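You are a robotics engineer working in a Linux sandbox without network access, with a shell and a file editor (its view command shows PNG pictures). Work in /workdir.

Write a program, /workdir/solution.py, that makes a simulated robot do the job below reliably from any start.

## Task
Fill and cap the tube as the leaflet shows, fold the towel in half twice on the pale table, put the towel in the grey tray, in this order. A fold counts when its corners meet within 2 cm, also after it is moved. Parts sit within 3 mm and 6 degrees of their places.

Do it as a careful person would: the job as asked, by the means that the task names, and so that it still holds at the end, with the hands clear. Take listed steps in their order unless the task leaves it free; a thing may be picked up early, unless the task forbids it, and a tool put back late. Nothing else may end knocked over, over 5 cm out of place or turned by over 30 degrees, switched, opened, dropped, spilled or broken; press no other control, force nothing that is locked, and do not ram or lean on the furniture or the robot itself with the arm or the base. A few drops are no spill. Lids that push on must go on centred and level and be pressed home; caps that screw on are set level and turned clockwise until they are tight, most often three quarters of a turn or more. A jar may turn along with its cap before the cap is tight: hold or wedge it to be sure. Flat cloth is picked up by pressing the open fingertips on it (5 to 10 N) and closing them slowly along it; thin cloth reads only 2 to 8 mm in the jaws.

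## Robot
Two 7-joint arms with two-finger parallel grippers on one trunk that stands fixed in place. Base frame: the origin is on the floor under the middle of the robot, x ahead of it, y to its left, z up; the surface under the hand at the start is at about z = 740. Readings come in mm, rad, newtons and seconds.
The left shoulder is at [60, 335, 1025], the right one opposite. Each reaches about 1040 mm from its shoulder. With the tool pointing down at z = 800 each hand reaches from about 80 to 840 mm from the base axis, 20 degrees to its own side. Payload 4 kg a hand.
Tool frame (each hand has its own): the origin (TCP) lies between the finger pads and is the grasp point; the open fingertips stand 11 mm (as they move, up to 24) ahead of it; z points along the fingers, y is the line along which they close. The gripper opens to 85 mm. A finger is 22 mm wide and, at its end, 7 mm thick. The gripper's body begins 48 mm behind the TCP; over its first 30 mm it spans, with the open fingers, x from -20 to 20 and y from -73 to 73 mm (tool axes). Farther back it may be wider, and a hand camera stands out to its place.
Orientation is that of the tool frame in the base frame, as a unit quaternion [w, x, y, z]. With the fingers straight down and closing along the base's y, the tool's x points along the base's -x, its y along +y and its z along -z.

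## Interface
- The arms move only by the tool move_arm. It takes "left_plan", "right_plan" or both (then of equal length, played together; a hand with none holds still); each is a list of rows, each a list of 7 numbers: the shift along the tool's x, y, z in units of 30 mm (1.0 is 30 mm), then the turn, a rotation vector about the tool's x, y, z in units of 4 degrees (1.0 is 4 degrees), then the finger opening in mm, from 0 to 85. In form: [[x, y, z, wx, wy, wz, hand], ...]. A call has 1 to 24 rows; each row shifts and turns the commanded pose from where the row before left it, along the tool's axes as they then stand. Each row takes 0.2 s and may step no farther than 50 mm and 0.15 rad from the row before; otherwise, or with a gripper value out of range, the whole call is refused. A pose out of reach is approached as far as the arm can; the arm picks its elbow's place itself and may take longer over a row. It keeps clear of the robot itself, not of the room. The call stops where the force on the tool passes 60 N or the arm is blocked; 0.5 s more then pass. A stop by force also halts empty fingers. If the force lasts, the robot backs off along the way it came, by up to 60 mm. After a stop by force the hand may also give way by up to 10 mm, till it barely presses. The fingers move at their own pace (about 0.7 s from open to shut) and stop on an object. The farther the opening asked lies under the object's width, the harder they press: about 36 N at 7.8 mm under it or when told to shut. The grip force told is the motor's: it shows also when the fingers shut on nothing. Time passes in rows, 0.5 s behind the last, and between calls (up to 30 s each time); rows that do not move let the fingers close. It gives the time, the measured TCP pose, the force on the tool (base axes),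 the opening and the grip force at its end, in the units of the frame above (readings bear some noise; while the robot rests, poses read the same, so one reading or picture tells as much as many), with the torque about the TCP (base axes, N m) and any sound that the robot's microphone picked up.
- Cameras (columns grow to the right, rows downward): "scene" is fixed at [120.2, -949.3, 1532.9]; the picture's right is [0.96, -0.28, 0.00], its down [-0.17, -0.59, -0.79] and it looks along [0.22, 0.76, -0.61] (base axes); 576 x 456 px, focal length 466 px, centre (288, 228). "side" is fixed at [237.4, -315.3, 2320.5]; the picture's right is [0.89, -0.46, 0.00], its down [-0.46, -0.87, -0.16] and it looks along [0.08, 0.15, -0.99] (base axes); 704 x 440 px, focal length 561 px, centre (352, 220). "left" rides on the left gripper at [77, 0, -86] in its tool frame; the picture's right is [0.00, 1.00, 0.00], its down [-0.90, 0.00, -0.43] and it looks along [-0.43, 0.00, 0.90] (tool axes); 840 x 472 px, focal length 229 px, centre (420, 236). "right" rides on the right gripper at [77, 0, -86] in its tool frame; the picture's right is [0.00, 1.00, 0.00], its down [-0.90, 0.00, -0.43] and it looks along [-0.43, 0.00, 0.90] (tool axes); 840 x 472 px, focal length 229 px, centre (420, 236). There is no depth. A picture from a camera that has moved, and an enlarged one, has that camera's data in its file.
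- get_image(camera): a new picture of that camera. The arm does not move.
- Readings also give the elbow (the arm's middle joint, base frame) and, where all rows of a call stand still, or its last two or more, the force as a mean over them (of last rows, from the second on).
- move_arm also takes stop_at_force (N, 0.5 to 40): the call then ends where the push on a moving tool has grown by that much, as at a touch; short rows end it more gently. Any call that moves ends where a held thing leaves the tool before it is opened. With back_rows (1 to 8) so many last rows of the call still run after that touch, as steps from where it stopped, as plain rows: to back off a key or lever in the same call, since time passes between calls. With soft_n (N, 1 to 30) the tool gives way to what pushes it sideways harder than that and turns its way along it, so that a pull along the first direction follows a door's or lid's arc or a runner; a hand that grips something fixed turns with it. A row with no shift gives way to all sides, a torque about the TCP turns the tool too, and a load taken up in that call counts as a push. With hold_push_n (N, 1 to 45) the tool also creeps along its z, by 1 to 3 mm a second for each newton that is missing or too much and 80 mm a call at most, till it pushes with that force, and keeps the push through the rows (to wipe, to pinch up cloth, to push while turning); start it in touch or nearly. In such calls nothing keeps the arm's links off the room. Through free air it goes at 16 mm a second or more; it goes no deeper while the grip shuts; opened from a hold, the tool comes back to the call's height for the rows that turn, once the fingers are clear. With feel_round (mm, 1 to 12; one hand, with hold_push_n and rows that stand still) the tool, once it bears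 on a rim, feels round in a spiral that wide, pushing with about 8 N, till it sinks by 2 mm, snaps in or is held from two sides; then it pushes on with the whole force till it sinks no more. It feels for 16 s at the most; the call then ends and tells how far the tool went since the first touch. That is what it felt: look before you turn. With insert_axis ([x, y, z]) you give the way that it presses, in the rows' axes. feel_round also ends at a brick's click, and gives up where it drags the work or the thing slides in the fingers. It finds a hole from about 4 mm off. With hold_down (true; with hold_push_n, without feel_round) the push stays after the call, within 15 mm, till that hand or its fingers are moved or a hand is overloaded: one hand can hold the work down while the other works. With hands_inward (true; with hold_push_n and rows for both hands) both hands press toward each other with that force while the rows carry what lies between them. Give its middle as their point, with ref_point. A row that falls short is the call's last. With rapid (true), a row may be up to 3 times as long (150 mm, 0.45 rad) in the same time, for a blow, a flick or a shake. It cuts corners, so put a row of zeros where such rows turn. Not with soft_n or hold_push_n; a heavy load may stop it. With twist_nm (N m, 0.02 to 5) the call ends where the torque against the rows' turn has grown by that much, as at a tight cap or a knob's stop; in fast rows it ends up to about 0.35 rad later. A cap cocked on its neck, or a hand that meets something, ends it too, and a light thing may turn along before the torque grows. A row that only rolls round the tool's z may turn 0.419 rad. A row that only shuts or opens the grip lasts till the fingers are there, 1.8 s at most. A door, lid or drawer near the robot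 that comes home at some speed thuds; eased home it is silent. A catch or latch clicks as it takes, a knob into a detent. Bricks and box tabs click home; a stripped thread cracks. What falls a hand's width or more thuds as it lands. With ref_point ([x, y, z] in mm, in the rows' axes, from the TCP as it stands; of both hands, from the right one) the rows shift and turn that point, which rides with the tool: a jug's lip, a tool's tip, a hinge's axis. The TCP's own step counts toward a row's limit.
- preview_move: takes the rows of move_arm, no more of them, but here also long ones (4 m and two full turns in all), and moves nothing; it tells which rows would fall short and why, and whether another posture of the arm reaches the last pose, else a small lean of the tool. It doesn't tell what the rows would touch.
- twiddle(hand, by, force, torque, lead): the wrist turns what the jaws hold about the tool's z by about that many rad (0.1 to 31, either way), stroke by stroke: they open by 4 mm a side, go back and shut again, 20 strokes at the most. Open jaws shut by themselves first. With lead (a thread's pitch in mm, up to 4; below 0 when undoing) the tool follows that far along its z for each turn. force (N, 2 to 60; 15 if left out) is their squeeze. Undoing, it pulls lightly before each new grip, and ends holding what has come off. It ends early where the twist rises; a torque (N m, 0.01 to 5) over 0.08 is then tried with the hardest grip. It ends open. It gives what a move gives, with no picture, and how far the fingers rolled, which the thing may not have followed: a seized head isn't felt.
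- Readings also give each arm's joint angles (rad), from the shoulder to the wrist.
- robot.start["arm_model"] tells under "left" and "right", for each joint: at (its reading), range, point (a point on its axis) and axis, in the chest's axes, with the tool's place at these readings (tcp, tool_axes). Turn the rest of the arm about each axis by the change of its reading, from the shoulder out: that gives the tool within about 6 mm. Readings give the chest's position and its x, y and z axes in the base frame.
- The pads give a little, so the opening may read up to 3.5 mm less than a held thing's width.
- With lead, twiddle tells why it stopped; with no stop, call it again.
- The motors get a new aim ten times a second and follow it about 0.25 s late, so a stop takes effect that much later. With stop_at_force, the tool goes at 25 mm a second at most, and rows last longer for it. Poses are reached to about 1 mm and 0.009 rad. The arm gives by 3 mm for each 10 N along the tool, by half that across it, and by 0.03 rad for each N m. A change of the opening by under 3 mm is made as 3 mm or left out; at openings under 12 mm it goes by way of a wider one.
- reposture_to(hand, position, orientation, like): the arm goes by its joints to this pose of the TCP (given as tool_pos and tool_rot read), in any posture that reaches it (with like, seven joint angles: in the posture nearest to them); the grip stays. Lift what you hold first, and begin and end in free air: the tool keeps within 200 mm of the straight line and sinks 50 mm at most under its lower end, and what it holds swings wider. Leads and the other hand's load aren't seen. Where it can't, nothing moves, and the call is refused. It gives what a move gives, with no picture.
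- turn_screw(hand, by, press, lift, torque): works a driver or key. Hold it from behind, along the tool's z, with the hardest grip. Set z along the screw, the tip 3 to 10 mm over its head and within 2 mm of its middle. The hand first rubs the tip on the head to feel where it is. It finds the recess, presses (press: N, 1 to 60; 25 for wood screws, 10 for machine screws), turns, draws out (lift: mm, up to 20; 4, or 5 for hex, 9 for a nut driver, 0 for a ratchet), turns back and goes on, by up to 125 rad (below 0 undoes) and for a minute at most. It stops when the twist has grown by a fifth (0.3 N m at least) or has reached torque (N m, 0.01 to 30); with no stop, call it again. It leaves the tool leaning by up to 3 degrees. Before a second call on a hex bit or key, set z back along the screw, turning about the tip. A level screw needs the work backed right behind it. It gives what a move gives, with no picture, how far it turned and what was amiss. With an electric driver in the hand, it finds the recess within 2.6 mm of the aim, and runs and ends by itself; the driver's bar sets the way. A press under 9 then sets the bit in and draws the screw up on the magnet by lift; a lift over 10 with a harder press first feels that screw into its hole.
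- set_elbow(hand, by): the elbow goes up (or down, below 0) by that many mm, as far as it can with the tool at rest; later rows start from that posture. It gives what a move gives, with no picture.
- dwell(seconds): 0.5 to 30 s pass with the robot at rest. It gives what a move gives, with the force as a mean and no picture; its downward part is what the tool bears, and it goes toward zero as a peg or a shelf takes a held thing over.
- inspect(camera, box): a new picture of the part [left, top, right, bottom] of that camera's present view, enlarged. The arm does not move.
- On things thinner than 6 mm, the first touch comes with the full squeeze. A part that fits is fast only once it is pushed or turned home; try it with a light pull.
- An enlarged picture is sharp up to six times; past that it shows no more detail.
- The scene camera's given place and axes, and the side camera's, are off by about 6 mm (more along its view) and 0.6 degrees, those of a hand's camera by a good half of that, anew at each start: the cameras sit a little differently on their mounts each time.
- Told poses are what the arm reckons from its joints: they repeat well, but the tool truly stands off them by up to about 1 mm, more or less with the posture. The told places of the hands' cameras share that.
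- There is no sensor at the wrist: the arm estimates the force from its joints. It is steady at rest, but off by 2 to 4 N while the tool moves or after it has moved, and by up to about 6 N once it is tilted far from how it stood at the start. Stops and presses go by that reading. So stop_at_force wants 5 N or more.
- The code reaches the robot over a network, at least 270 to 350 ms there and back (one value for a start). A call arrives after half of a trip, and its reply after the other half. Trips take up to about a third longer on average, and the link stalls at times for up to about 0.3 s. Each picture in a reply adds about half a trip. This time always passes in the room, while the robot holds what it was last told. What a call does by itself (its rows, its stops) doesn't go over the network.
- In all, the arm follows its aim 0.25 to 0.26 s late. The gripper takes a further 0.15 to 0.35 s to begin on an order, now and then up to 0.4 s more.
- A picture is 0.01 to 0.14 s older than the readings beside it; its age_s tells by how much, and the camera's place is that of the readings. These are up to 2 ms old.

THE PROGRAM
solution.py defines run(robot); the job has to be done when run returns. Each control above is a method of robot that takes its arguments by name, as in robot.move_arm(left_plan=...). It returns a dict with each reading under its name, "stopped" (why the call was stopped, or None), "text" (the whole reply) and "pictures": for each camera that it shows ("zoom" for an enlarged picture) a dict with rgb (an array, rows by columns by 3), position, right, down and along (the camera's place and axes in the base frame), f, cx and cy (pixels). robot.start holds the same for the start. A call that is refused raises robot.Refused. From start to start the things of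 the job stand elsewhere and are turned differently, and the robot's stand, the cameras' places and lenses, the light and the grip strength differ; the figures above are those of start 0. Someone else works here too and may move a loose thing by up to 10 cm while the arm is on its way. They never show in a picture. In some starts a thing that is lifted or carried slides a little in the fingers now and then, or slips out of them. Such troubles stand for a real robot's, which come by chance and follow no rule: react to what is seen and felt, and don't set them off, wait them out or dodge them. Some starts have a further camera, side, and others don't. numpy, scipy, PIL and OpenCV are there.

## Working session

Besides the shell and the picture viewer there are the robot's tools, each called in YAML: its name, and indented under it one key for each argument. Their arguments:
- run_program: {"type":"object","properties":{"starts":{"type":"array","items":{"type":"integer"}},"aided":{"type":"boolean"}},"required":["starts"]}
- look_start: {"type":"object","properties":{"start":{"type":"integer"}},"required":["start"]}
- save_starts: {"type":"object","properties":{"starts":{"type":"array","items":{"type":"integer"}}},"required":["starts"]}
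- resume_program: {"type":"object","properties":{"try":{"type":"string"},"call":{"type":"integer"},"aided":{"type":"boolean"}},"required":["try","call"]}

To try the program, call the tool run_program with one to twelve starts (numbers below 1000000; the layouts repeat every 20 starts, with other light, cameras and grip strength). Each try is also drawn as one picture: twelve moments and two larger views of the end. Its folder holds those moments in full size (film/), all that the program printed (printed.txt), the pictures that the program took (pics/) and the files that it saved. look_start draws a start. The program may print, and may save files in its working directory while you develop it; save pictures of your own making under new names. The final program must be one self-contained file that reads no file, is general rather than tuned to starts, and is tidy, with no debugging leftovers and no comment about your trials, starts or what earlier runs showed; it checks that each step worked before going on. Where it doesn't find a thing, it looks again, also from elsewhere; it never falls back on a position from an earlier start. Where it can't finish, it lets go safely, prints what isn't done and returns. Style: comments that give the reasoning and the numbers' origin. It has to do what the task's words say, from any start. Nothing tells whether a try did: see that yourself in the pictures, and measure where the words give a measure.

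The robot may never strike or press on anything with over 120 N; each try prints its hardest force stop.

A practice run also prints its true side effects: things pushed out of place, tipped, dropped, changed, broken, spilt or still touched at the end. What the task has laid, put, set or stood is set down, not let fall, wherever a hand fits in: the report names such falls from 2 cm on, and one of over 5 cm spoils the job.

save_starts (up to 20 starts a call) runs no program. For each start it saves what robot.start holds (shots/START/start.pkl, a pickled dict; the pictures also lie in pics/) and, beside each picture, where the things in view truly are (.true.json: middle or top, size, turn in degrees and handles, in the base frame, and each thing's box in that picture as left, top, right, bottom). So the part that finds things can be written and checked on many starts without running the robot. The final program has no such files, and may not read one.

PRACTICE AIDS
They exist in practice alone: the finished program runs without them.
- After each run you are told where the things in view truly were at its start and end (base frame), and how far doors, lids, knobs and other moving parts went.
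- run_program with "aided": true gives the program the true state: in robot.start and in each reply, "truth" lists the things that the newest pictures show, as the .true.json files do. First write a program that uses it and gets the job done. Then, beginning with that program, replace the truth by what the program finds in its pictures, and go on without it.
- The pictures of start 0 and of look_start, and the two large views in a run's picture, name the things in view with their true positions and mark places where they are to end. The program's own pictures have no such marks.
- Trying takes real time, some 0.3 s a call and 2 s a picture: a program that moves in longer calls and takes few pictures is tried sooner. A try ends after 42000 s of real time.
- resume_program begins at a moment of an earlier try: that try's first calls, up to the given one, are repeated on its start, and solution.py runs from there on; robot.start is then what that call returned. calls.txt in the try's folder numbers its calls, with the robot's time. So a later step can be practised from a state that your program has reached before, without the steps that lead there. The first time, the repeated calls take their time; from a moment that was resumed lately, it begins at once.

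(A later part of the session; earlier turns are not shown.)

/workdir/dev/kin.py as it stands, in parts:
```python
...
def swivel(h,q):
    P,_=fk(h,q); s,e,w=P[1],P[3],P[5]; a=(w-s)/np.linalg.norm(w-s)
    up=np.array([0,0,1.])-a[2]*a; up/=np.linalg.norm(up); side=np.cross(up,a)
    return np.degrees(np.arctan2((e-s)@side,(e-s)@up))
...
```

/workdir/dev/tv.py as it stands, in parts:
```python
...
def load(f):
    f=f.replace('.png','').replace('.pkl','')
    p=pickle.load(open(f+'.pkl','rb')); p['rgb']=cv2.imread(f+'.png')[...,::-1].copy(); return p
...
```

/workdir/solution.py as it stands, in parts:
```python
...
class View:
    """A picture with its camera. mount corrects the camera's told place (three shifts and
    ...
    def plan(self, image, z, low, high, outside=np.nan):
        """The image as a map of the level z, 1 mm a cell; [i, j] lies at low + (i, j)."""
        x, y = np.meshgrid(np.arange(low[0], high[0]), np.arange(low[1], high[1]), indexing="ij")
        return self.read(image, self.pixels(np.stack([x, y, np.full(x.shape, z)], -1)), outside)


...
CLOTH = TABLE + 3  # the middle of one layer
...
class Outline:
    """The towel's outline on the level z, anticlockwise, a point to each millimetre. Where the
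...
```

View /tmp/m1.png

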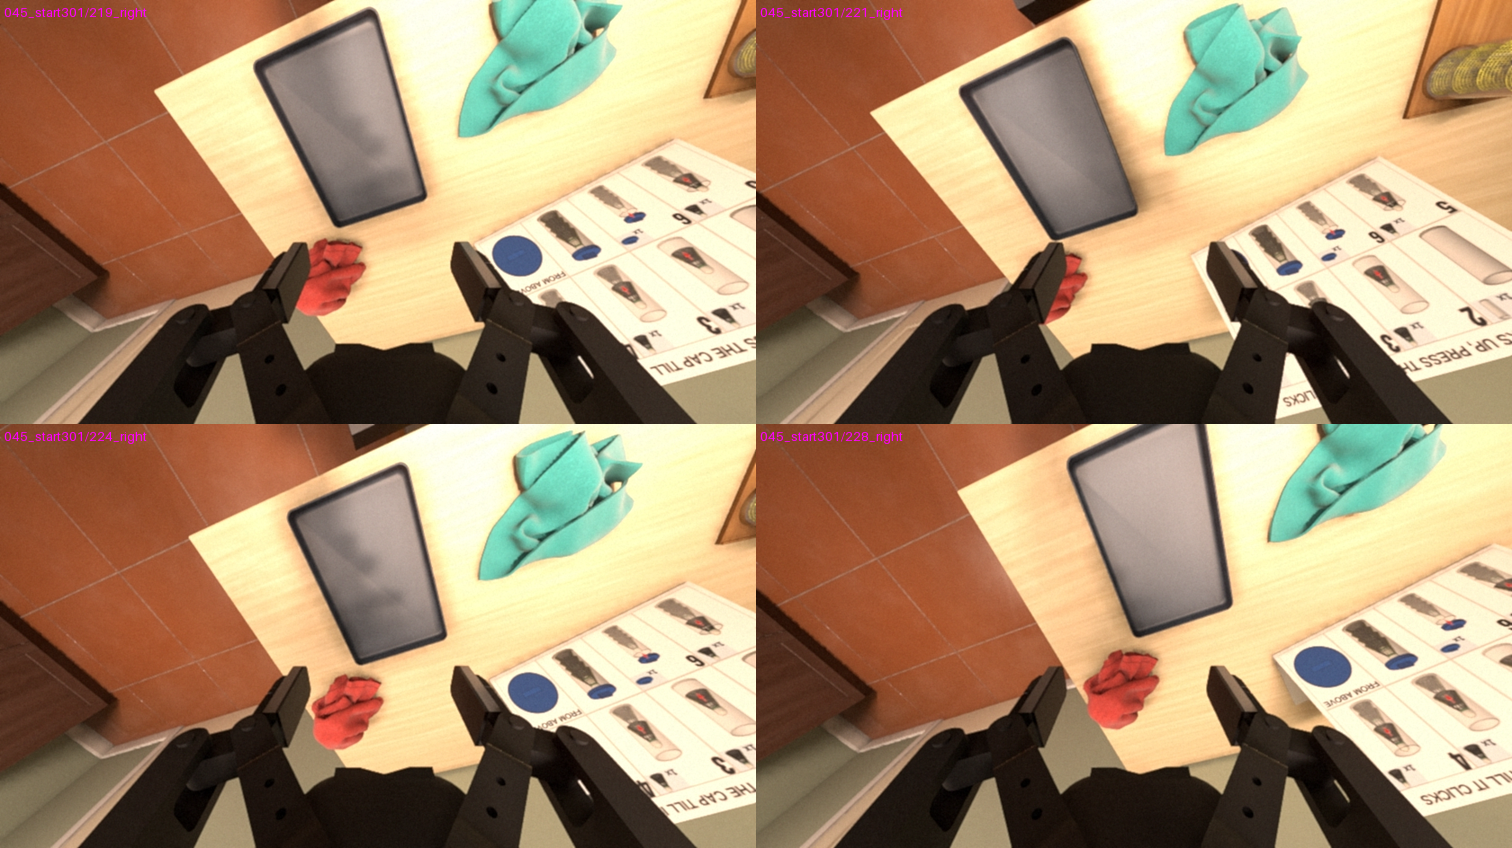

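View /workdir/runs/045_start308/film.png

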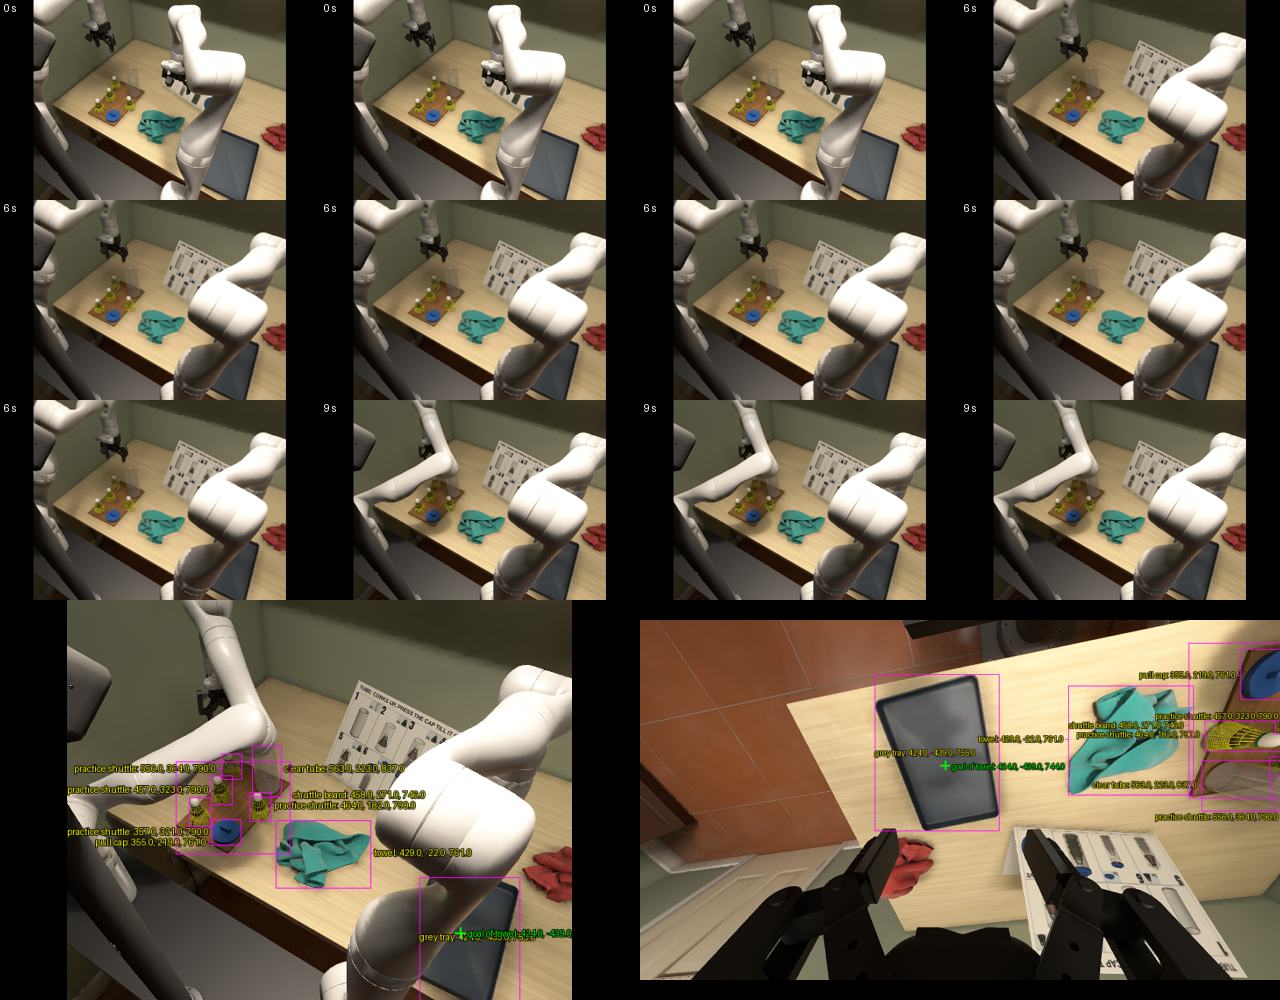

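save_starts:
  starts: [308,301,315,304,8,88,500,501,502,503,504,505,506,507,508,509,510,511,512,513]

```text
shots/308: start.pkl, pics/000_scene.true.json, pics/000_right.true.json, pics/000_left.true.json, pics/000_side.true.json
shots/301: start.pkl, pics/000_scene.true.json, pics/000_right.true.json, pics/000_left.true.json, pics/000_side.true.json
shots/315: start.pkl, pics/000_scene.true.json, pics/000_right.true.json, pics/000_left.true.json, pics/000_side.true.json
shots/304: start.pkl, pics/000_scene.true.json, pics/000_right.true.json, pics/000_left.true.json, pics/000_side.true.json
shots/8: start.pkl, pics/000_scene.true.json, pics/000_right.true.json, pics/000_left.true.json, pics/000_side.true.json
shots/88: start.pkl, pics/000_scene.true.json, pics/000_right.true.json, pics/000_left.true.json, pics/000_side.true.json
shots/500: start.pkl, pics/000_scene.true.json, pics/000_right.true.json, pics/000_left.true.json, pics/000_side.true.json
shots/501: start.pkl, pics/000_scene.true.json, pics/000_right.true.json, pics/000_left.true.json, pics/000_side.true.json
shots/502: start.pkl, pics/000_scene.true.json, pics/000_right.true.json, pics/000_left.true.json, pics/000_side.true.json
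shots/503: start.pkl, pics/000_scene.true.json, pics/000_right.true.json, pics/000_left.true.json, pics/000_side.true.json
shots/504: start.pkl, pics/000_scene.true.json, pics/000_right.true.json, pics/000_left.true.json, pics/000_side.true.json
shots/505: start.pkl, pics/000_scene.true.json, pics/000_right.true.json, pics/000_left.true.json, pics/000_side.true.json
shots/506: start.pkl, pics/000_scene.true.json, pics/000_right.true.json, pics/000_left.true.json, pics/000_side.true.json
shots/507: start.pkl, pics/000_scene.true.json, pics/000_right.true.json, pics/000_left.true.json, pics/000_side.true.json
shots/508: start.pkl, pics/000_scene.true.json, pics/000_right.true.json, pics/000_left.true.json, pics/000_side.true.json
shots/509: start.pkl, pics/000_scene.true.json, pics/000_right.true.json, pics/000_left.true.json, pics/000_side.true.json
shots/510: start.pkl, pics/000_scene.true.json, pics/000_right.true.json, pics/000_left.true.json, pics/000_side.true.json
shots/511: start.pkl, pics/000_scene.true.json, pics/000_right.true.json, pics/000_left.true.json, pics/000_side.true.json
shots/512: start.pkl, pics/000_scene.true.json, pics/000_right.true.json, pics/000_left.true.json, pics/000_side.true.json
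shots/513: start.pkl, pics/000_scene.true.json, pics/000_right.true.json, pics/000_left.true.json, pics/000_side.true.json
```

```bash
cd /workdir; ls shots | tr '\n' ' '; cat dev/kin.py | head -40
```

```text
0 1 10 11 12 13 14 15 16 17 18 19 2 3 301 304 308 315 4 5 500 501 502 503 504 505 506 507 508 509 510 511 512 513 6 7 8 88 9 import numpy as np,pickle
from scipy.spatial.transform import Rotation as Rot
AM=pickle.load(open('/workdir/shots/0/start.pkl','rb'))['arm_model']
def fk(h,q):
    m=AM[h]; R=np.eye(3); t=np.zeros(3); pts=[]
    for i in range(7):
        p=np.array(m['point'][i]); a=np.array(m['axis'][i]); a=a/np.linalg.norm(a)
        pts.append(R@p+t)
        Q=Rot.from_rotvec(a*(q[i]-m['at'][i])).as_matrix()
        t=R@(p-Q@p)+t; R=R@Q
    pts.append(R@np.array(m['tcp'])+t)
    return np.array(pts)+[0,0,1025],R@np.array(m['tool_axes']).T
def swivel(h,q):
    P,_=fk(h,q); s,e,w=P[1],P[3],P[5]; a=(w-s)/np.linalg.norm(w-s)
    up=np.array([0,0,1.])-a[2]*a; up/=np.linalg.norm(up); side=np.cross(up,a)
    return np.degrees(np.arctan2((e-s)@side,(e-s)@up))
if __name__=='__main__':
    import sys
    L=pickle.load(open(sys.argv[1]+'/log.pkl','rb'))
    for i,(n,kw,r) in enumerate(L,1):
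        if n=='move_arm':
            print(i,*[(h[0],np.round(r[h+'_tool_pos']).astype(int).tolist(),np.round(r[h+'_joint angles'],1).tolist(),round(swivel(h,r[h+'_joint angles']))) for h in('left','right') if h+'_plan' in kw])
```

```bash
cd /workdir; python - <<'E'
import pickle,numpy as np,glob,sys
sys.path.insert(0,'dev')
from kin import swivel
for n in [308,301,315,304,8,88]+list(range(500,514))+list(range(20)):
    s=pickle.load(open(f'shots/{n}/start.pkl','rb'))
    print(n,*[(h[0],np.round(s[h+'_tool_pos']).astype(int).tolist(),np.round(s[h+'_joint angles'],2).tolist(),round(swivel(h,s[h+'_joint angles']))) for h in('left','right')])
print(s['arm_model']['left']['range'])
E
```

```text
308 ('l', [516, 344, 1071], [0.4, 0.39, 0.67, 1.36, -0.24, 1.47, -2.89], -17) ('r', [442, -129, 1081], [0.11, 0.34, -0.54, 1.39, 0.17, 1.46, 2.5], -13)
301 ('l', [366, 89, 1147], [0.53, 0.19, -0.17, 1.33, 0.03, 1.63, 2.44], 3) ('r', [401, -225, 1113], [-0.71, 0.44, -1.52, 1.51, 0.44, 1.61, 2.35], -38)
315 ('l', [411, 205, 1123], [-0.48, 0.29, -1.11, 1.44, 0.26, 1.58, 2.53], 22) ('r', [398, -230, 1169], [-0.52, 0.18, -0.99, 1.34, 0.16, 1.69, 2.69], -14)
304 ('l', [439, 136, 1125], [0.11, 0.31, -0.53, 1.28, 0.16, 1.59, 2.53], 13) ('r', [391, -243, 1119], [-0.83, 0.37, -1.52, 1.53, 0.37, 1.59, 2.47], -32)
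8 ('l', [455, 297, 1068], [-0.76, 0.51, -1.34, 1.52, 0.49, 1.5, 2.56], 38) ('r', [443, -125, 1072], [0.04, 0.37, -0.66, 1.4, 0.22, 1.44, 2.44], -17)
88 ('l', [467, 279, 1060], [-0.68, 0.54, -1.31, 1.5, 0.52, 1.5, 2.5], 40) ('r', [366, -84, 1161], [0.65, 0.19, -0.04, 1.27, 0.01, 1.68, 2.46], -1)
500 ('l', [415, 196, 1105], [-0.2, 0.22, -0.72, 1.47, 0.15, 1.5, 2.64], 12) ('r', [419, -190, 1108], [-0.37, 0.3, -1.02, 1.44, 0.26, 1.53, 2.5], -21)
501 ('l', [428, 169, 1068], [-0.26, 0.35, -0.93, 1.51, 0.28, 1.42, 2.45], 21) ('r', [457, -296, 1082], [-0.75, 0.49, -1.32, 1.48, 0.47, 1.53, 2.58], -37)
502 ('l', [422, 184, 1146], [0.13, 0.2, -0.32, 1.33, 0.06, 1.62, 2.7], 6) ('r', [402, -224, 1127], [-0.69, 0.37, -1.42, 1.46, 0.36, 1.62, 2.44], -31)
503 ('l', [434, 153, 1075], [0.05, 0.29, -0.54, 1.46, 0.15, 1.43, 2.55], 11) ('r', [421, -185, 1134], [-0.11, 0.23, -0.64, 1.36, 0.14, 1.59, 2.62], -12)
504 ('l', [433, 154, 1140], [0.01, 0.29, -0.62, 1.27, 0.17, 1.63, 2.55], 14) ('r', [386, -250, 1164], [-0.51, 0.11, -0.85, 1.4, 0.08, 1.66, 2.81], -7)
505 ('l', [412, 205, 1095], [-0.11, 0.18, -0.55, 1.53, 0.09, 1.46, 2.7], 8) ('r', [356, -122, 1148], [0.29, 0.13, -0.38, 1.4, 0.05, 1.62, 2.48], -4)
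506 ('l', [418, 192, 1076], [-0.1, 0.22, -0.58, 1.55, 0.12, 1.41, 2.65], 10) ('r', [392, -240, 1165], [-0.56, 0.15, -0.98, 1.38, 0.14, 1.67, 2.74], -12)
507 ('l', [481, 252, 1065], [-0.22, 0.34, -0.56, 1.44, 0.18, 1.41, 2.79], 13) ('r', [416, -196, 1145], [-0.19, 0.22, -0.71, 1.35, 0.14, 1.62, 2.64], -12)
508 ('l', [444, 314, 1070], [-0.85, 0.5, -1.39, 1.55, 0.49, 1.5, 2.59], 38) ('r', [445, -114, 1061], [0.05, 0.39, -0.69, 1.41, 0.25, 1.42, 2.41], -18)
509 ('l', [467, 278, 1087], [-0.66, 0.49, -1.27, 1.43, 0.47, 1.56, 2.56], 37) ('r', [356, -121, 1165], [0.56, 0.12, -0.05, 1.35, 0.01, 1.67, 2.52], -1)
510 ('l', [438, 142, 1123], [0.04, 0.31, -0.61, 1.29, 0.18, 1.59, 2.52], 14) ('r', [411, -204, 1116], [-0.47, 0.28, -1.08, 1.46, 0.25, 1.55, 2.54], -21)
511 ('l', [444, 121, 1074], [0.12, 0.35, -0.55, 1.39, 0.18, 1.45, 2.48], 14) ('r', [413, -203, 1131], [-0.47, 0.3, -1.12, 1.41, 0.26, 1.6, 2.52], -22)
512 ('l', [425, 174, 1132], [-0.22, 0.29, -0.87, 1.34, 0.22, 1.6, 2.52], 18) ('r', [467, -278, 1084], [-0.67, 0.52, -1.31, 1.44, 0.5, 1.56, 2.53], -39)
513 ('l', [404, 220, 1153], [-0.23, 0.16, -0.65, 1.38, 0.09, 1.64, 2.74], 8) ('r', [445, -118, 1135], [0.15, 0.35, -0.55, 1.2, 0.18, 1.64, 2.48], -15)
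0 ('l', [422, 182, 1112], [0.01, 0.22, -0.48, 1.43, 0.11, 1.52, 2.65], 8) ('r', [422, -184, 1120], [-0.23, 0.26, -0.82, 1.4, 0.19, 1.56, 2.56], -16)
1 ('l', [363, 98, 1156], [0.5, 0.17, -0.19, 1.32, 0.03, 1.65, 2.46], 3) ('r', [407, -214, 1125], [-0.62, 0.38, -1.37, 1.45, 0.37, 1.61, 2.42], -32)
2 ('l', [429, 166, 1106], [-0.14, 0.3, -0.78, 1.4, 0.21, 1.53, 2.52], 17) ('r', [405, -218, 1088], [-0.43, 0.22, -0.92, 1.57, 0.17, 1.44, 2.64], -14)
3 ('l', [431, 159, 1128], [0.01, 0.28, -0.58, 1.32, 0.15, 1.59, 2.57], 12) ('r', [402, -222, 1148], [-0.46, 0.19, -0.95, 1.4, 0.16, 1.62, 2.67], -14)
4 ('l', [430, 161, 1088], [0.03, 0.27, -0.53, 1.45, 0.14, 1.46, 2.58], 11) ('r', [393, -238, 1134], [-0.79, 0.38, -1.52, 1.47, 0.39, 1.65, 2.44], -34)
5 ('l', [405, 216, 1155], [-0.08, 0.14, -0.47, 1.37, 0.07, 1.64, 2.76], 6) ('r', [360, -110, 1144], [0.62, 0.14, -0.01, 1.4, 0.0, 1.61, 2.51], 0)
6 ('l', [431, 162, 1139], [-0.0, 0.27, -0.6, 1.29, 0.15, 1.62, 2.57], 13) ('r', [420, -188, 1068], [-0.34, 0.31, -0.96, 1.56, 0.26, 1.4, 2.5], -19)
7 ('l', [396, 234, 1124], [-0.73, 0.56, -1.73, 1.49, 0.56, 1.72, 2.22], 51) ('r', [416, -196, 1120], [-0.47, 0.34, -1.18, 1.42, 0.31, 1.58, 2.46], -26)
8 ('l', [455, 297, 1068], [-0.76, 0.51, -1.34, 1.52, 0.49, 1.5, 2.56], 38) ('r', [443, -125, 1072], [0.04, 0.37, -0.66, 1.4, 0.22, 1.44, 2.44], -17)
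9 ('l', [429, 165, 1119], [0.06, 0.25, -0.49, 1.37, 0.12, 1.55, 2.6], 10) ('r', [352, -134, 1156], [0.2, 0.11, -0.45, 1.4, 0.05, 1.64, 2.5], -5)
10 ('l', [352, 134, 1154], [0.23, 0.11, -0.41, 1.41, 0.04, 1.64, 2.5], 4) ('r', [429, -165, 1124], [-0.04, 0.27, -0.63, 1.35, 0.16, 1.57, 2.57], -13)
11 ('l', [358, 116, 1156], [0.5, 0.13, -0.14, 1.36, 0.02, 1.65, 2.5], 2) ('r', [480, -255, 1068], [-0.54, 0.51, -1.18, 1.43, 0.47, 1.51, 2.52], -35)
12 ('l', [424, 179, 1117], [-0.03, 0.23, -0.56, 1.4, 0.12, 1.54, 2.63], 10) ('r', [422, -181, 1090], [-0.25, 0.29, -0.86, 1.48, 0.22, 1.47, 2.53], -17)
13 ('l', [404, 219, 1140], [0.06, 0.13, -0.29, 1.43, 0.04, 1.59, 2.79], 3) ('r', [435, -148, 1078], [-0.06, 0.33, -0.72, 1.44, 0.22, 1.45, 2.48], -17)
14 ('l', [431, 161, 1142], [-0.04, 0.28, -0.66, 1.28, 0.17, 1.64, 2.55], 14) ('r', [410, -208, 1146], [-0.45, 0.26, -1.06, 1.37, 0.23, 1.64, 2.57], -20)
15 ('l', [438, 142, 1096], [0.15, 0.29, -0.43, 1.38, 0.12, 1.49, 2.56], 10) ('r', [426, -171, 1061], [-0.18, 0.31, -0.8, 1.54, 0.22, 1.39, 2.52], -17)
16 ('l', [367, 84, 1142], [0.5, 0.2, -0.22, 1.33, 0.04, 1.61, 2.42], 4) ('r', [472, -269, 1084], [-0.63, 0.53, -1.3, 1.42, 0.51, 1.57, 2.51], -40)
17 ('l', [378, 262, 1138], [0.1, 0.03, -0.12, 1.54, 0.0, 1.58, 2.93], 0) ('r', [451, -90, 1070], [0.27, 0.39, -0.43, 1.33, 0.16, 1.45, 2.45], -12)
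18 ('l', [416, 195, 1122], [-0.16, 0.21, -0.66, 1.42, 0.13, 1.55, 2.65], 11) ('r', [428, -168, 1097], [-0.18, 0.31, -0.83, 1.43, 0.23, 1.5, 2.5], -18)
19 ('l', [412, 205, 1131], [-0.21, 0.2, -0.69, 1.42, 0.12, 1.58, 2.67], 11) ('r', [348, -141, 1162], [0.32, 0.09, -0.28, 1.4, 0.02, 1.66, 2.54], -2)
[[-3.05433, 3.05433], [-2.19911, 2.19911], [-3.05433, 3.05433], [0.03491, 2.53073], [-3.05433, 3.05433], [-2.04204, 2.04204], [-3.05433, 3.05433]]
```

```bash
cd /workdir && cat > dev/tl45.py <<'E'
import sys,glob,json,re,os
import numpy as np
for d in sorted(glob.glob(f'runs/{sys.argv[1]}_start*')):
    calls=[l.split() for l in open(d+'/calls.txt')]
    pics=sorted(glob.glob(d+'/pics/*.json'),key=lambda f:int(os.path.basename(f).split('_')[0]))
    pics=[p for p in pics if not os.path.basename(p).startswith('000')]
    pc=[c for c in calls if c[3] in('get_image','inspect')]
    assert len(pc)==len(pics),(d,len(pc),len(pics))
    ev=[];it=iter(pics);started=False
    for c in calls:
        if c[3] in('get_image','inspect'):
            f=next(it);j=json.load(open(f));b=os.path.basename(f)[:-5]
            if 'right' in b: started=started or ev.append(f'TUBE {float(c[1]):.0f}') or True
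            if started and 'zoom' in b: ev.append(f"Z[{b.split('_')[0]} c{c[0]} {float(c[1]):.0f}s]")
            elif started and 'left' in b and j['position'][2]>1100 and j['position'][1]<200 and abs(j['right'][0]+.5)<.1: ev.append('t')
            elif started and 'right' in b and abs(j['position'][2]-1146)<4: ev.append(f"O{float(c[1]):.0f}")
    print(d[-3:],' '.join(ev),calls[-1][1]);print()
E
python dev/tl45.py 045
```

```text
300 TUBE 225 O246 t t t O461 Z[333 c289 548s] O564 O618 Z[372 c325 624s] Z[394 c346 674s] 675.8

301 TUBE 259 273.2

303 TUBE 233 O253 t O352 Z[291 c249 426s] O441 O496 Z[329 c284 501s] Z[352 c305 553s] 555.1

304 TUBE 231 O250 t O343 Z[296 c255 414s] O428 O479 Z[334 c290 484s] Z[356 c311 535s] 536.7

306 TUBE 239 O257 t t O359 Z[286 c246 415s] O431 O496 Z[327 c284 502s] O508 t O589 Z[407 c359 666s] O682 O746 Z[448 c397 751s] O757 t O851 Z[523 c469 911s] O928 O983 Z[561 c505 990s] O996 t O1086 Z[657 c598 1188s] O1204 O1264 Z[697 c637 1270s] Z[719 c658 1320s] 1322.3

308  8.9

309 TUBE 213 O232 t t t O341 t t t O503 Z[346 c300 578s] O595 O649 Z[384 c336 654s] Z[406 c357 704s] 706.5

312 TUBE 205 O230 t t t O417 Z[316 c273 495s] O510 O573 Z[360 c314 578s] Z[383 c335 630s] O636 O640 t t t O760 O763 t t t t t t O1106 t t t t O1305 O1308 t O1355 t t t t O1545 t t t t O1678 Z[863 c796 1754s] O1769 O1828 Z[903 c835 1833s] Z[924 c856 1882s] 1883.6

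313 TUBE 204 O224 t t t t t t O574 Z[366 c318 630s] O645 O698 Z[403 c353 704s] Z[426 c374 756s] O763 O767 t O859 t t t O1036 t t t t t t O1383 Z[720 c656 1459s] O1471 O1524 Z[755 c690 1529s] Z[776 c711 1580s] 1582.0

315 TUBE 213 O231 t t t O330 t t t O481 O484 t t t t t t O837 t t O940 Z[522 c465 993s] O1011 t t O1152 Z[614 c554 1207s] O1225 t t t t t t t O1530 O1533 t t t O1625 t t t t O1760 t O1811 t t t O1972 O1974 t t t t t t O2319 t t t t t t 2634.7

316 TUBE 209 O232 t t t t O421 t t t t t O591 t t t O726 t t t t t O1014 O1119 t O1166 t t t O1336 Z[713 c649 1448s] O1464 O1516 Z[750 c685 1521s] Z[771 c706 1570s] 1572.3

318 TUBE 212 O232 t t t t O384 t t t t t t O724 t t t t t t O1116 t O1202 Z[613 c552 1257s] O1272 O1337 Z[652 c590 1342s] Z[674 c611 1394s] 1396.6
```

View /workdir/runs/045_start315/film.png

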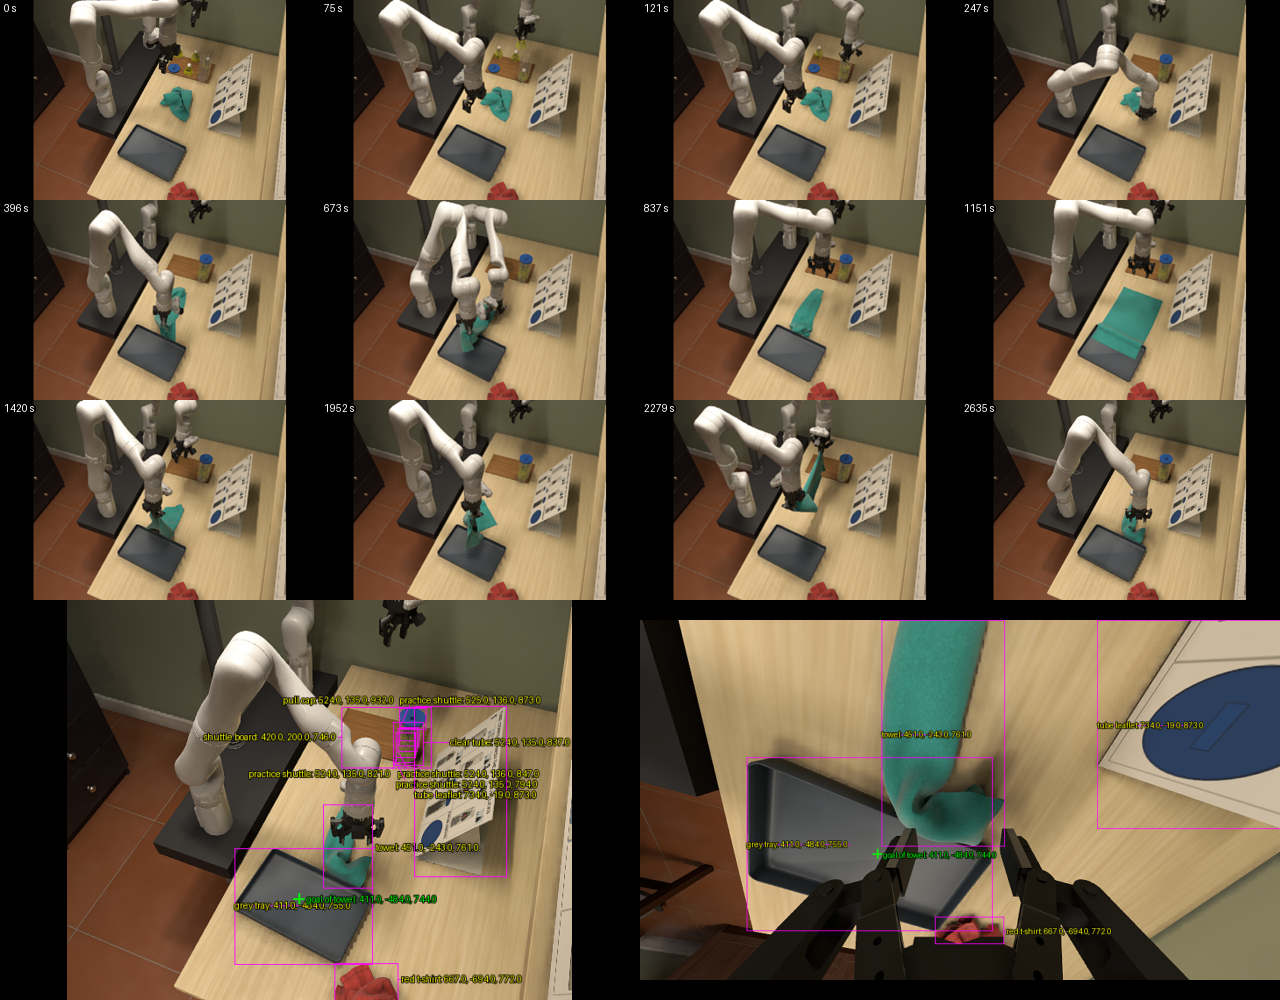

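```bash
cd /workdir && cat > dev/ev45.py <<'E'
import sys,glob,json,os,pickle
import numpy as np,cv2
sys.path.insert(0,'/workdir')
from solution import *
def load(f):
    f=f.replace('.png','').replace('.json','')
    p=json.load(open(f+'.json')); p['rgb']=cv2.imread(f+'.png')[...,::-1].copy(); return p
def events(d):
    calls=[l.split() for l in open(d+'/calls.txt')]
    pics=sorted(glob.glob(d+'/pics/*.json'),key=lambda f:int(os.path.basename(f).split('_')[0]))
    it=iter([p for p in pics if not os.path.basename(p).startswith('000')])
    ev=[];started=False
    for c in calls:
        e=dict(n=int(c[0]),t=float(c[1]),call=c[3],kind=c[3][0])
        if c[3] in('get_image','inspect'):
            f=next(it);j=json.load(open(f));b=os.path.basename(f)[:-5]
            started=started or 'right' in b
            e.update(f=f,j=j,kind='Z' if 'zoom' in b else 'T' if 'left' in b and j['position'][2]>1100 and abs(j['right'][0]+.5)<.1 else 'O' if 'right' in b and abs(j['position'][2]-1146)<4 else 'L' if 'left' in b else 'R')
        if started: ev.append(e)
    return ev
def planim(f,text='',low=(200,-480),high=(660,180),z=CLOTH,k=0.5,tips=True):
    v=View(load(f)); low=np.array(low);high=np.array(high)
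    im=np.nan_to_num(v.plan(np.float32(v.rgb),z,low,high,0)).astype(np.uint8).copy()
    if tips:
        for t in Outline(v,z).tips:
            p=(t.p-low)[::-1]
            cv2.circle(im,(int(p[0]),int(p[1])),7,(255,0,0) if t.clean else (0,0,255),2)
    im=cv2.resize(np.ascontiguousarray(im[::-1,::-1]),None,fx=k,fy=k,interpolation=cv2.INTER_AREA)
    cv2.putText(im,text,(2,12),0,0.42,(255,0,255),1,cv2.LINE_AA)
    return im
def mont(ims,cols,out):
    h,w=ims[0].shape[:2]; M=np.zeros((h*((len(ims)+cols-1)//cols),w*cols,3),np.uint8)
    for i,im in enumerate(ims): M[i//cols*h:i//cols*h+h,i%cols*w:i%cols*w+w]=im
    cv2.imwrite(out,M[...,::-1])
if __name__=='__main__':
    ev=events(sys.argv[1]); ims=[]
    main=[i for i,e in enumerate(ev) if e['kind'] in 'TO']
    for a,b in zip(main,main[1:]+[len(ev)]):
        e=ev[a]; s=''.join(x['kind'] for x in ev[a+1:b]).replace('s','')
        import re
        s=re.sub('m+',lambda m:str(len(m.group())),s)
        print(e['kind'],e['n'],int(e['t']),s)
        ims.append(planim(e['f'],f"{e['kind']}{e['t']:.0f} {s[:24]}",k=0.42))
    mont(ims[int(sys.argv[3]) if len(sys.argv)>3 else 0:][:42],7,sys.argv[2])
E
python dev/ev45.py runs/045_start315 /tmp/m1.png | tr '\n' ';'
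```

```text
O 162 231 1R6d2;T 174 267 3d2;T 181 286 3d2;T 188 306 8;O 198 329 1R5d2;T 209 357 2L13d2;T 229 411 2L13d2;T 249 466 7;O 257 481 1;O 259 483 1R5d2;T 270 511 2L7d1L7d2;T 294 569 2L7d1L7d2;T 318 629 2L5d2;T 331 663 2L7d1L8d2;T 356 728 2L7d1L7d2;T 381 790 2L11r;O 397 837 1R5d2;T 408 868 3d2;T 415 887 2L8d1L8;O 438 939 1r2LR6d1LR1LR6RZ6;O 473 1011 1R6d2;T 486 1048 2L10d2;T 503 1087 2L8d1L8;O 527 1151 1r2LR6d1LR1LR6RZ6;O 562 1224 1R5d2;T 573 1254 2L7d1L7d2;T 597 1314 2L14d2;T 618 1374 2L10d2;T 636 1417 4d2;T 644 1441 2L11d2;T 663 1487 4d2;T 671 1511 7;O 679 1530 1;O 681 1532 1R1R5d2;T 694 1566 3d2;T 701 1585 3d2;T 708 1604 8;O 717 1625 1R6R6d2;T 736 1682 3d2;T 743 1702 3d2;T 750 1722 3d2;T 757 1742 7;O 765 1760 1R5d2;T 776 1791 8;O 785 1810 1R5R1R5d2;T 804 1850 2L13d2;T 824 1906 2L11d2;T 843 1955 7;O 851 1972 1;O 853 1974 1R1R5d2;T 866 2003 3d2;T 873 2022 2L7d1L7d2;T 898 2083 2L7d1L7d2;T 922 2148 2L7d1L8d2;T 948 2213 2L11d2;T 966 2254 2L7d1L11;O 993 2318 1R5d2;T 1004 2347 3d2;T 1011 2366 3d2;T 1018 2386 2L7d1L7d2;T 1042 2452 2L13d2;T 1063 2515 2L14d2;T 1084 2574 2L7d1L12;
```

View /tmp/m1.png

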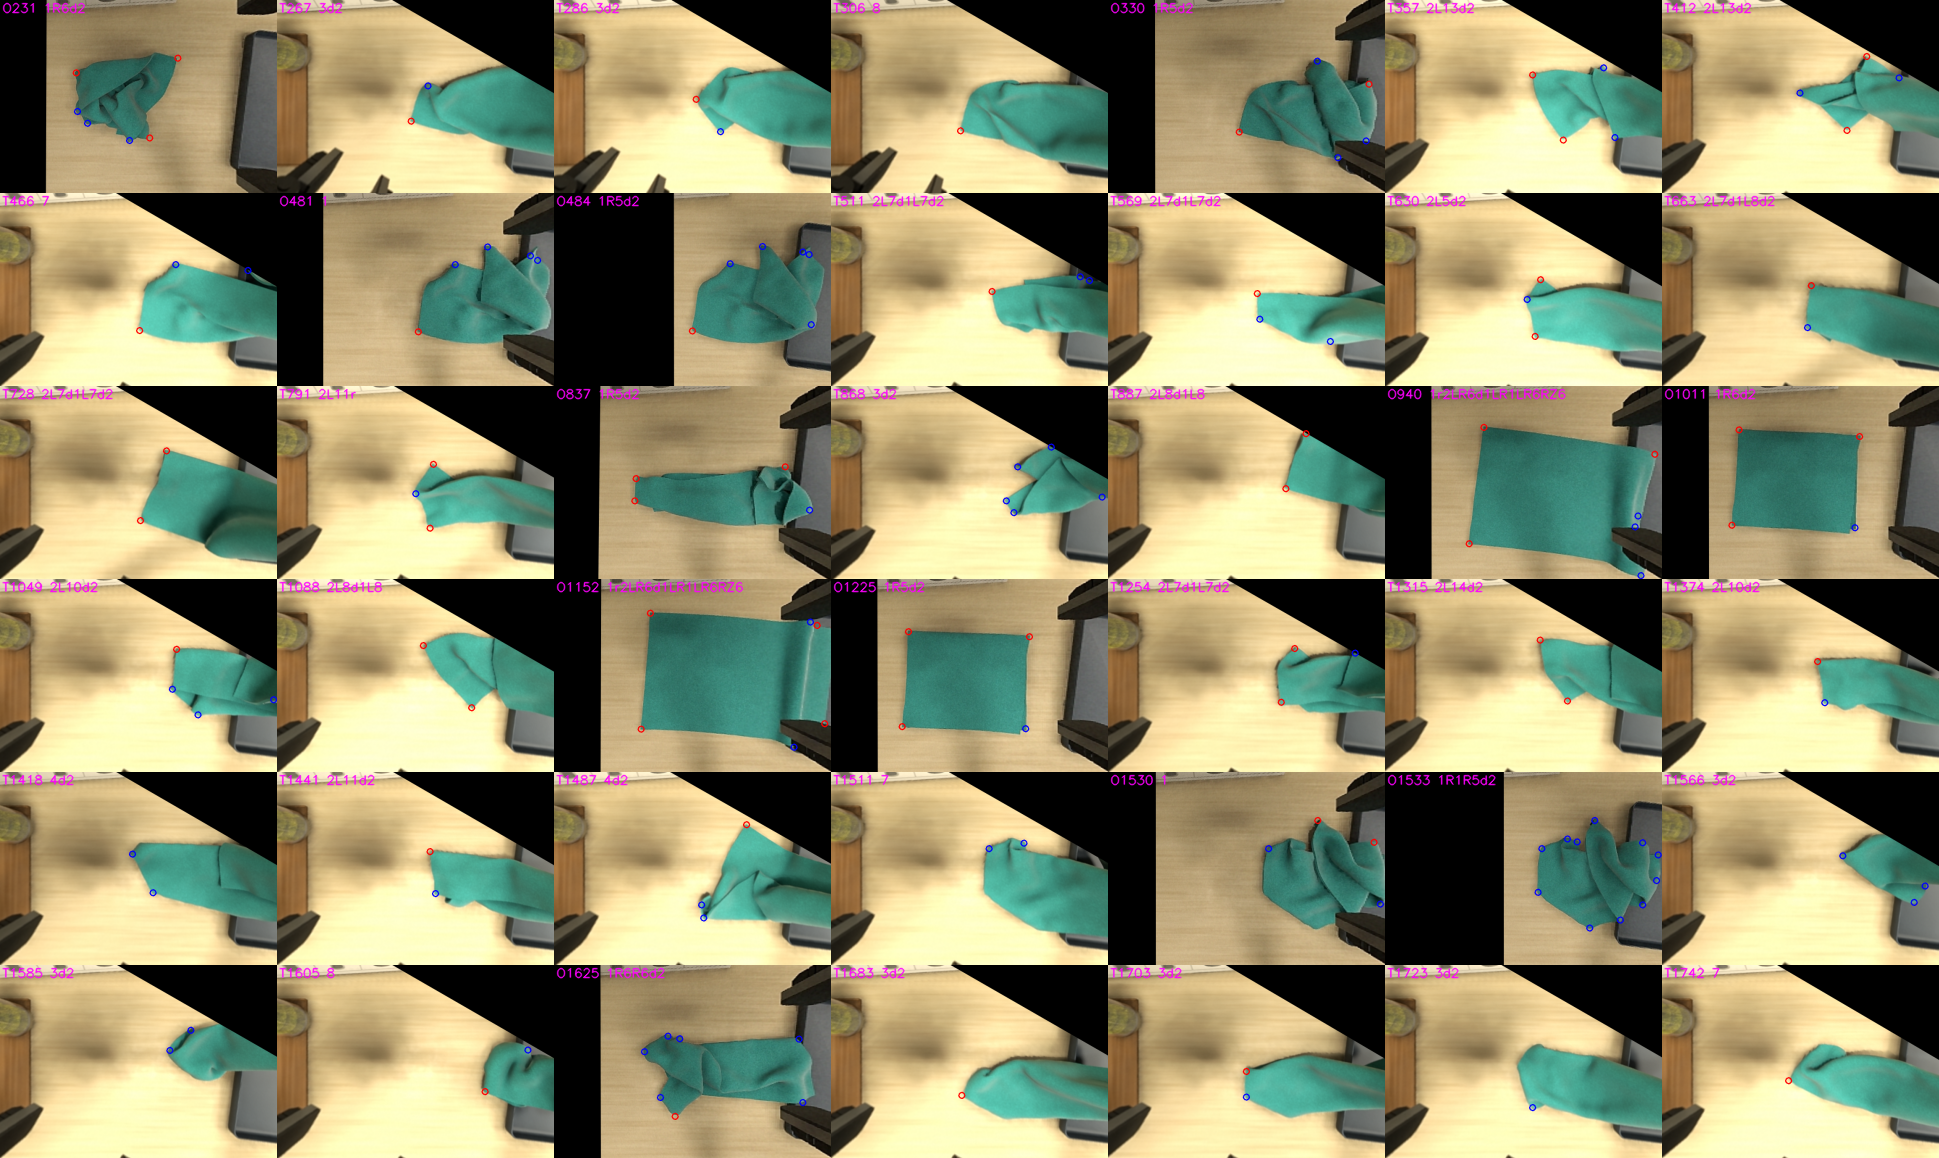

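```bash
cd /workdir && cat > dev/ev45b.py <<'E'
from ev45 import *
import re
ims=[]
for d in sys.argv[2:]:
    ev=events(d)
    main=[i for i,e in enumerate(ev) if e['kind'] in 'TO']
    for a,b in zip(main,main[1:]+[len(ev)]):
        e=ev[a]; s=''.join(x['kind'] for x in ev[a+1:b]).replace('s','')
        s=re.sub('m+',lambda m:str(len(m.group())),s)
        if e['kind']=='T' and 'd1L' in s:
            Ls=[x for x in ev[a+1:b] if x['kind']=='L']
            ok=b<len(ev) and ev[b]['kind']=='O' and s.endswith('L8')
            ims.append(planim(e['f'],f"{d[-3:]} T{e['t']:.0f} {s[:24]}",k=0.42))
            ims.append(planim(Ls[-1]['f'],'OK' if ok else 'no',k=0.42))
print(len(ims))
mont(ims[:48],6,sys.argv[1]+'1.png')
if len(ims)>48: mont(ims[48:96],6,sys.argv[1]+'2.png')
E
python dev/ev45b.py /tmp/m runs/045_start{315,316,318,313,312,300,303,304,306,309}
```

```text
86
```

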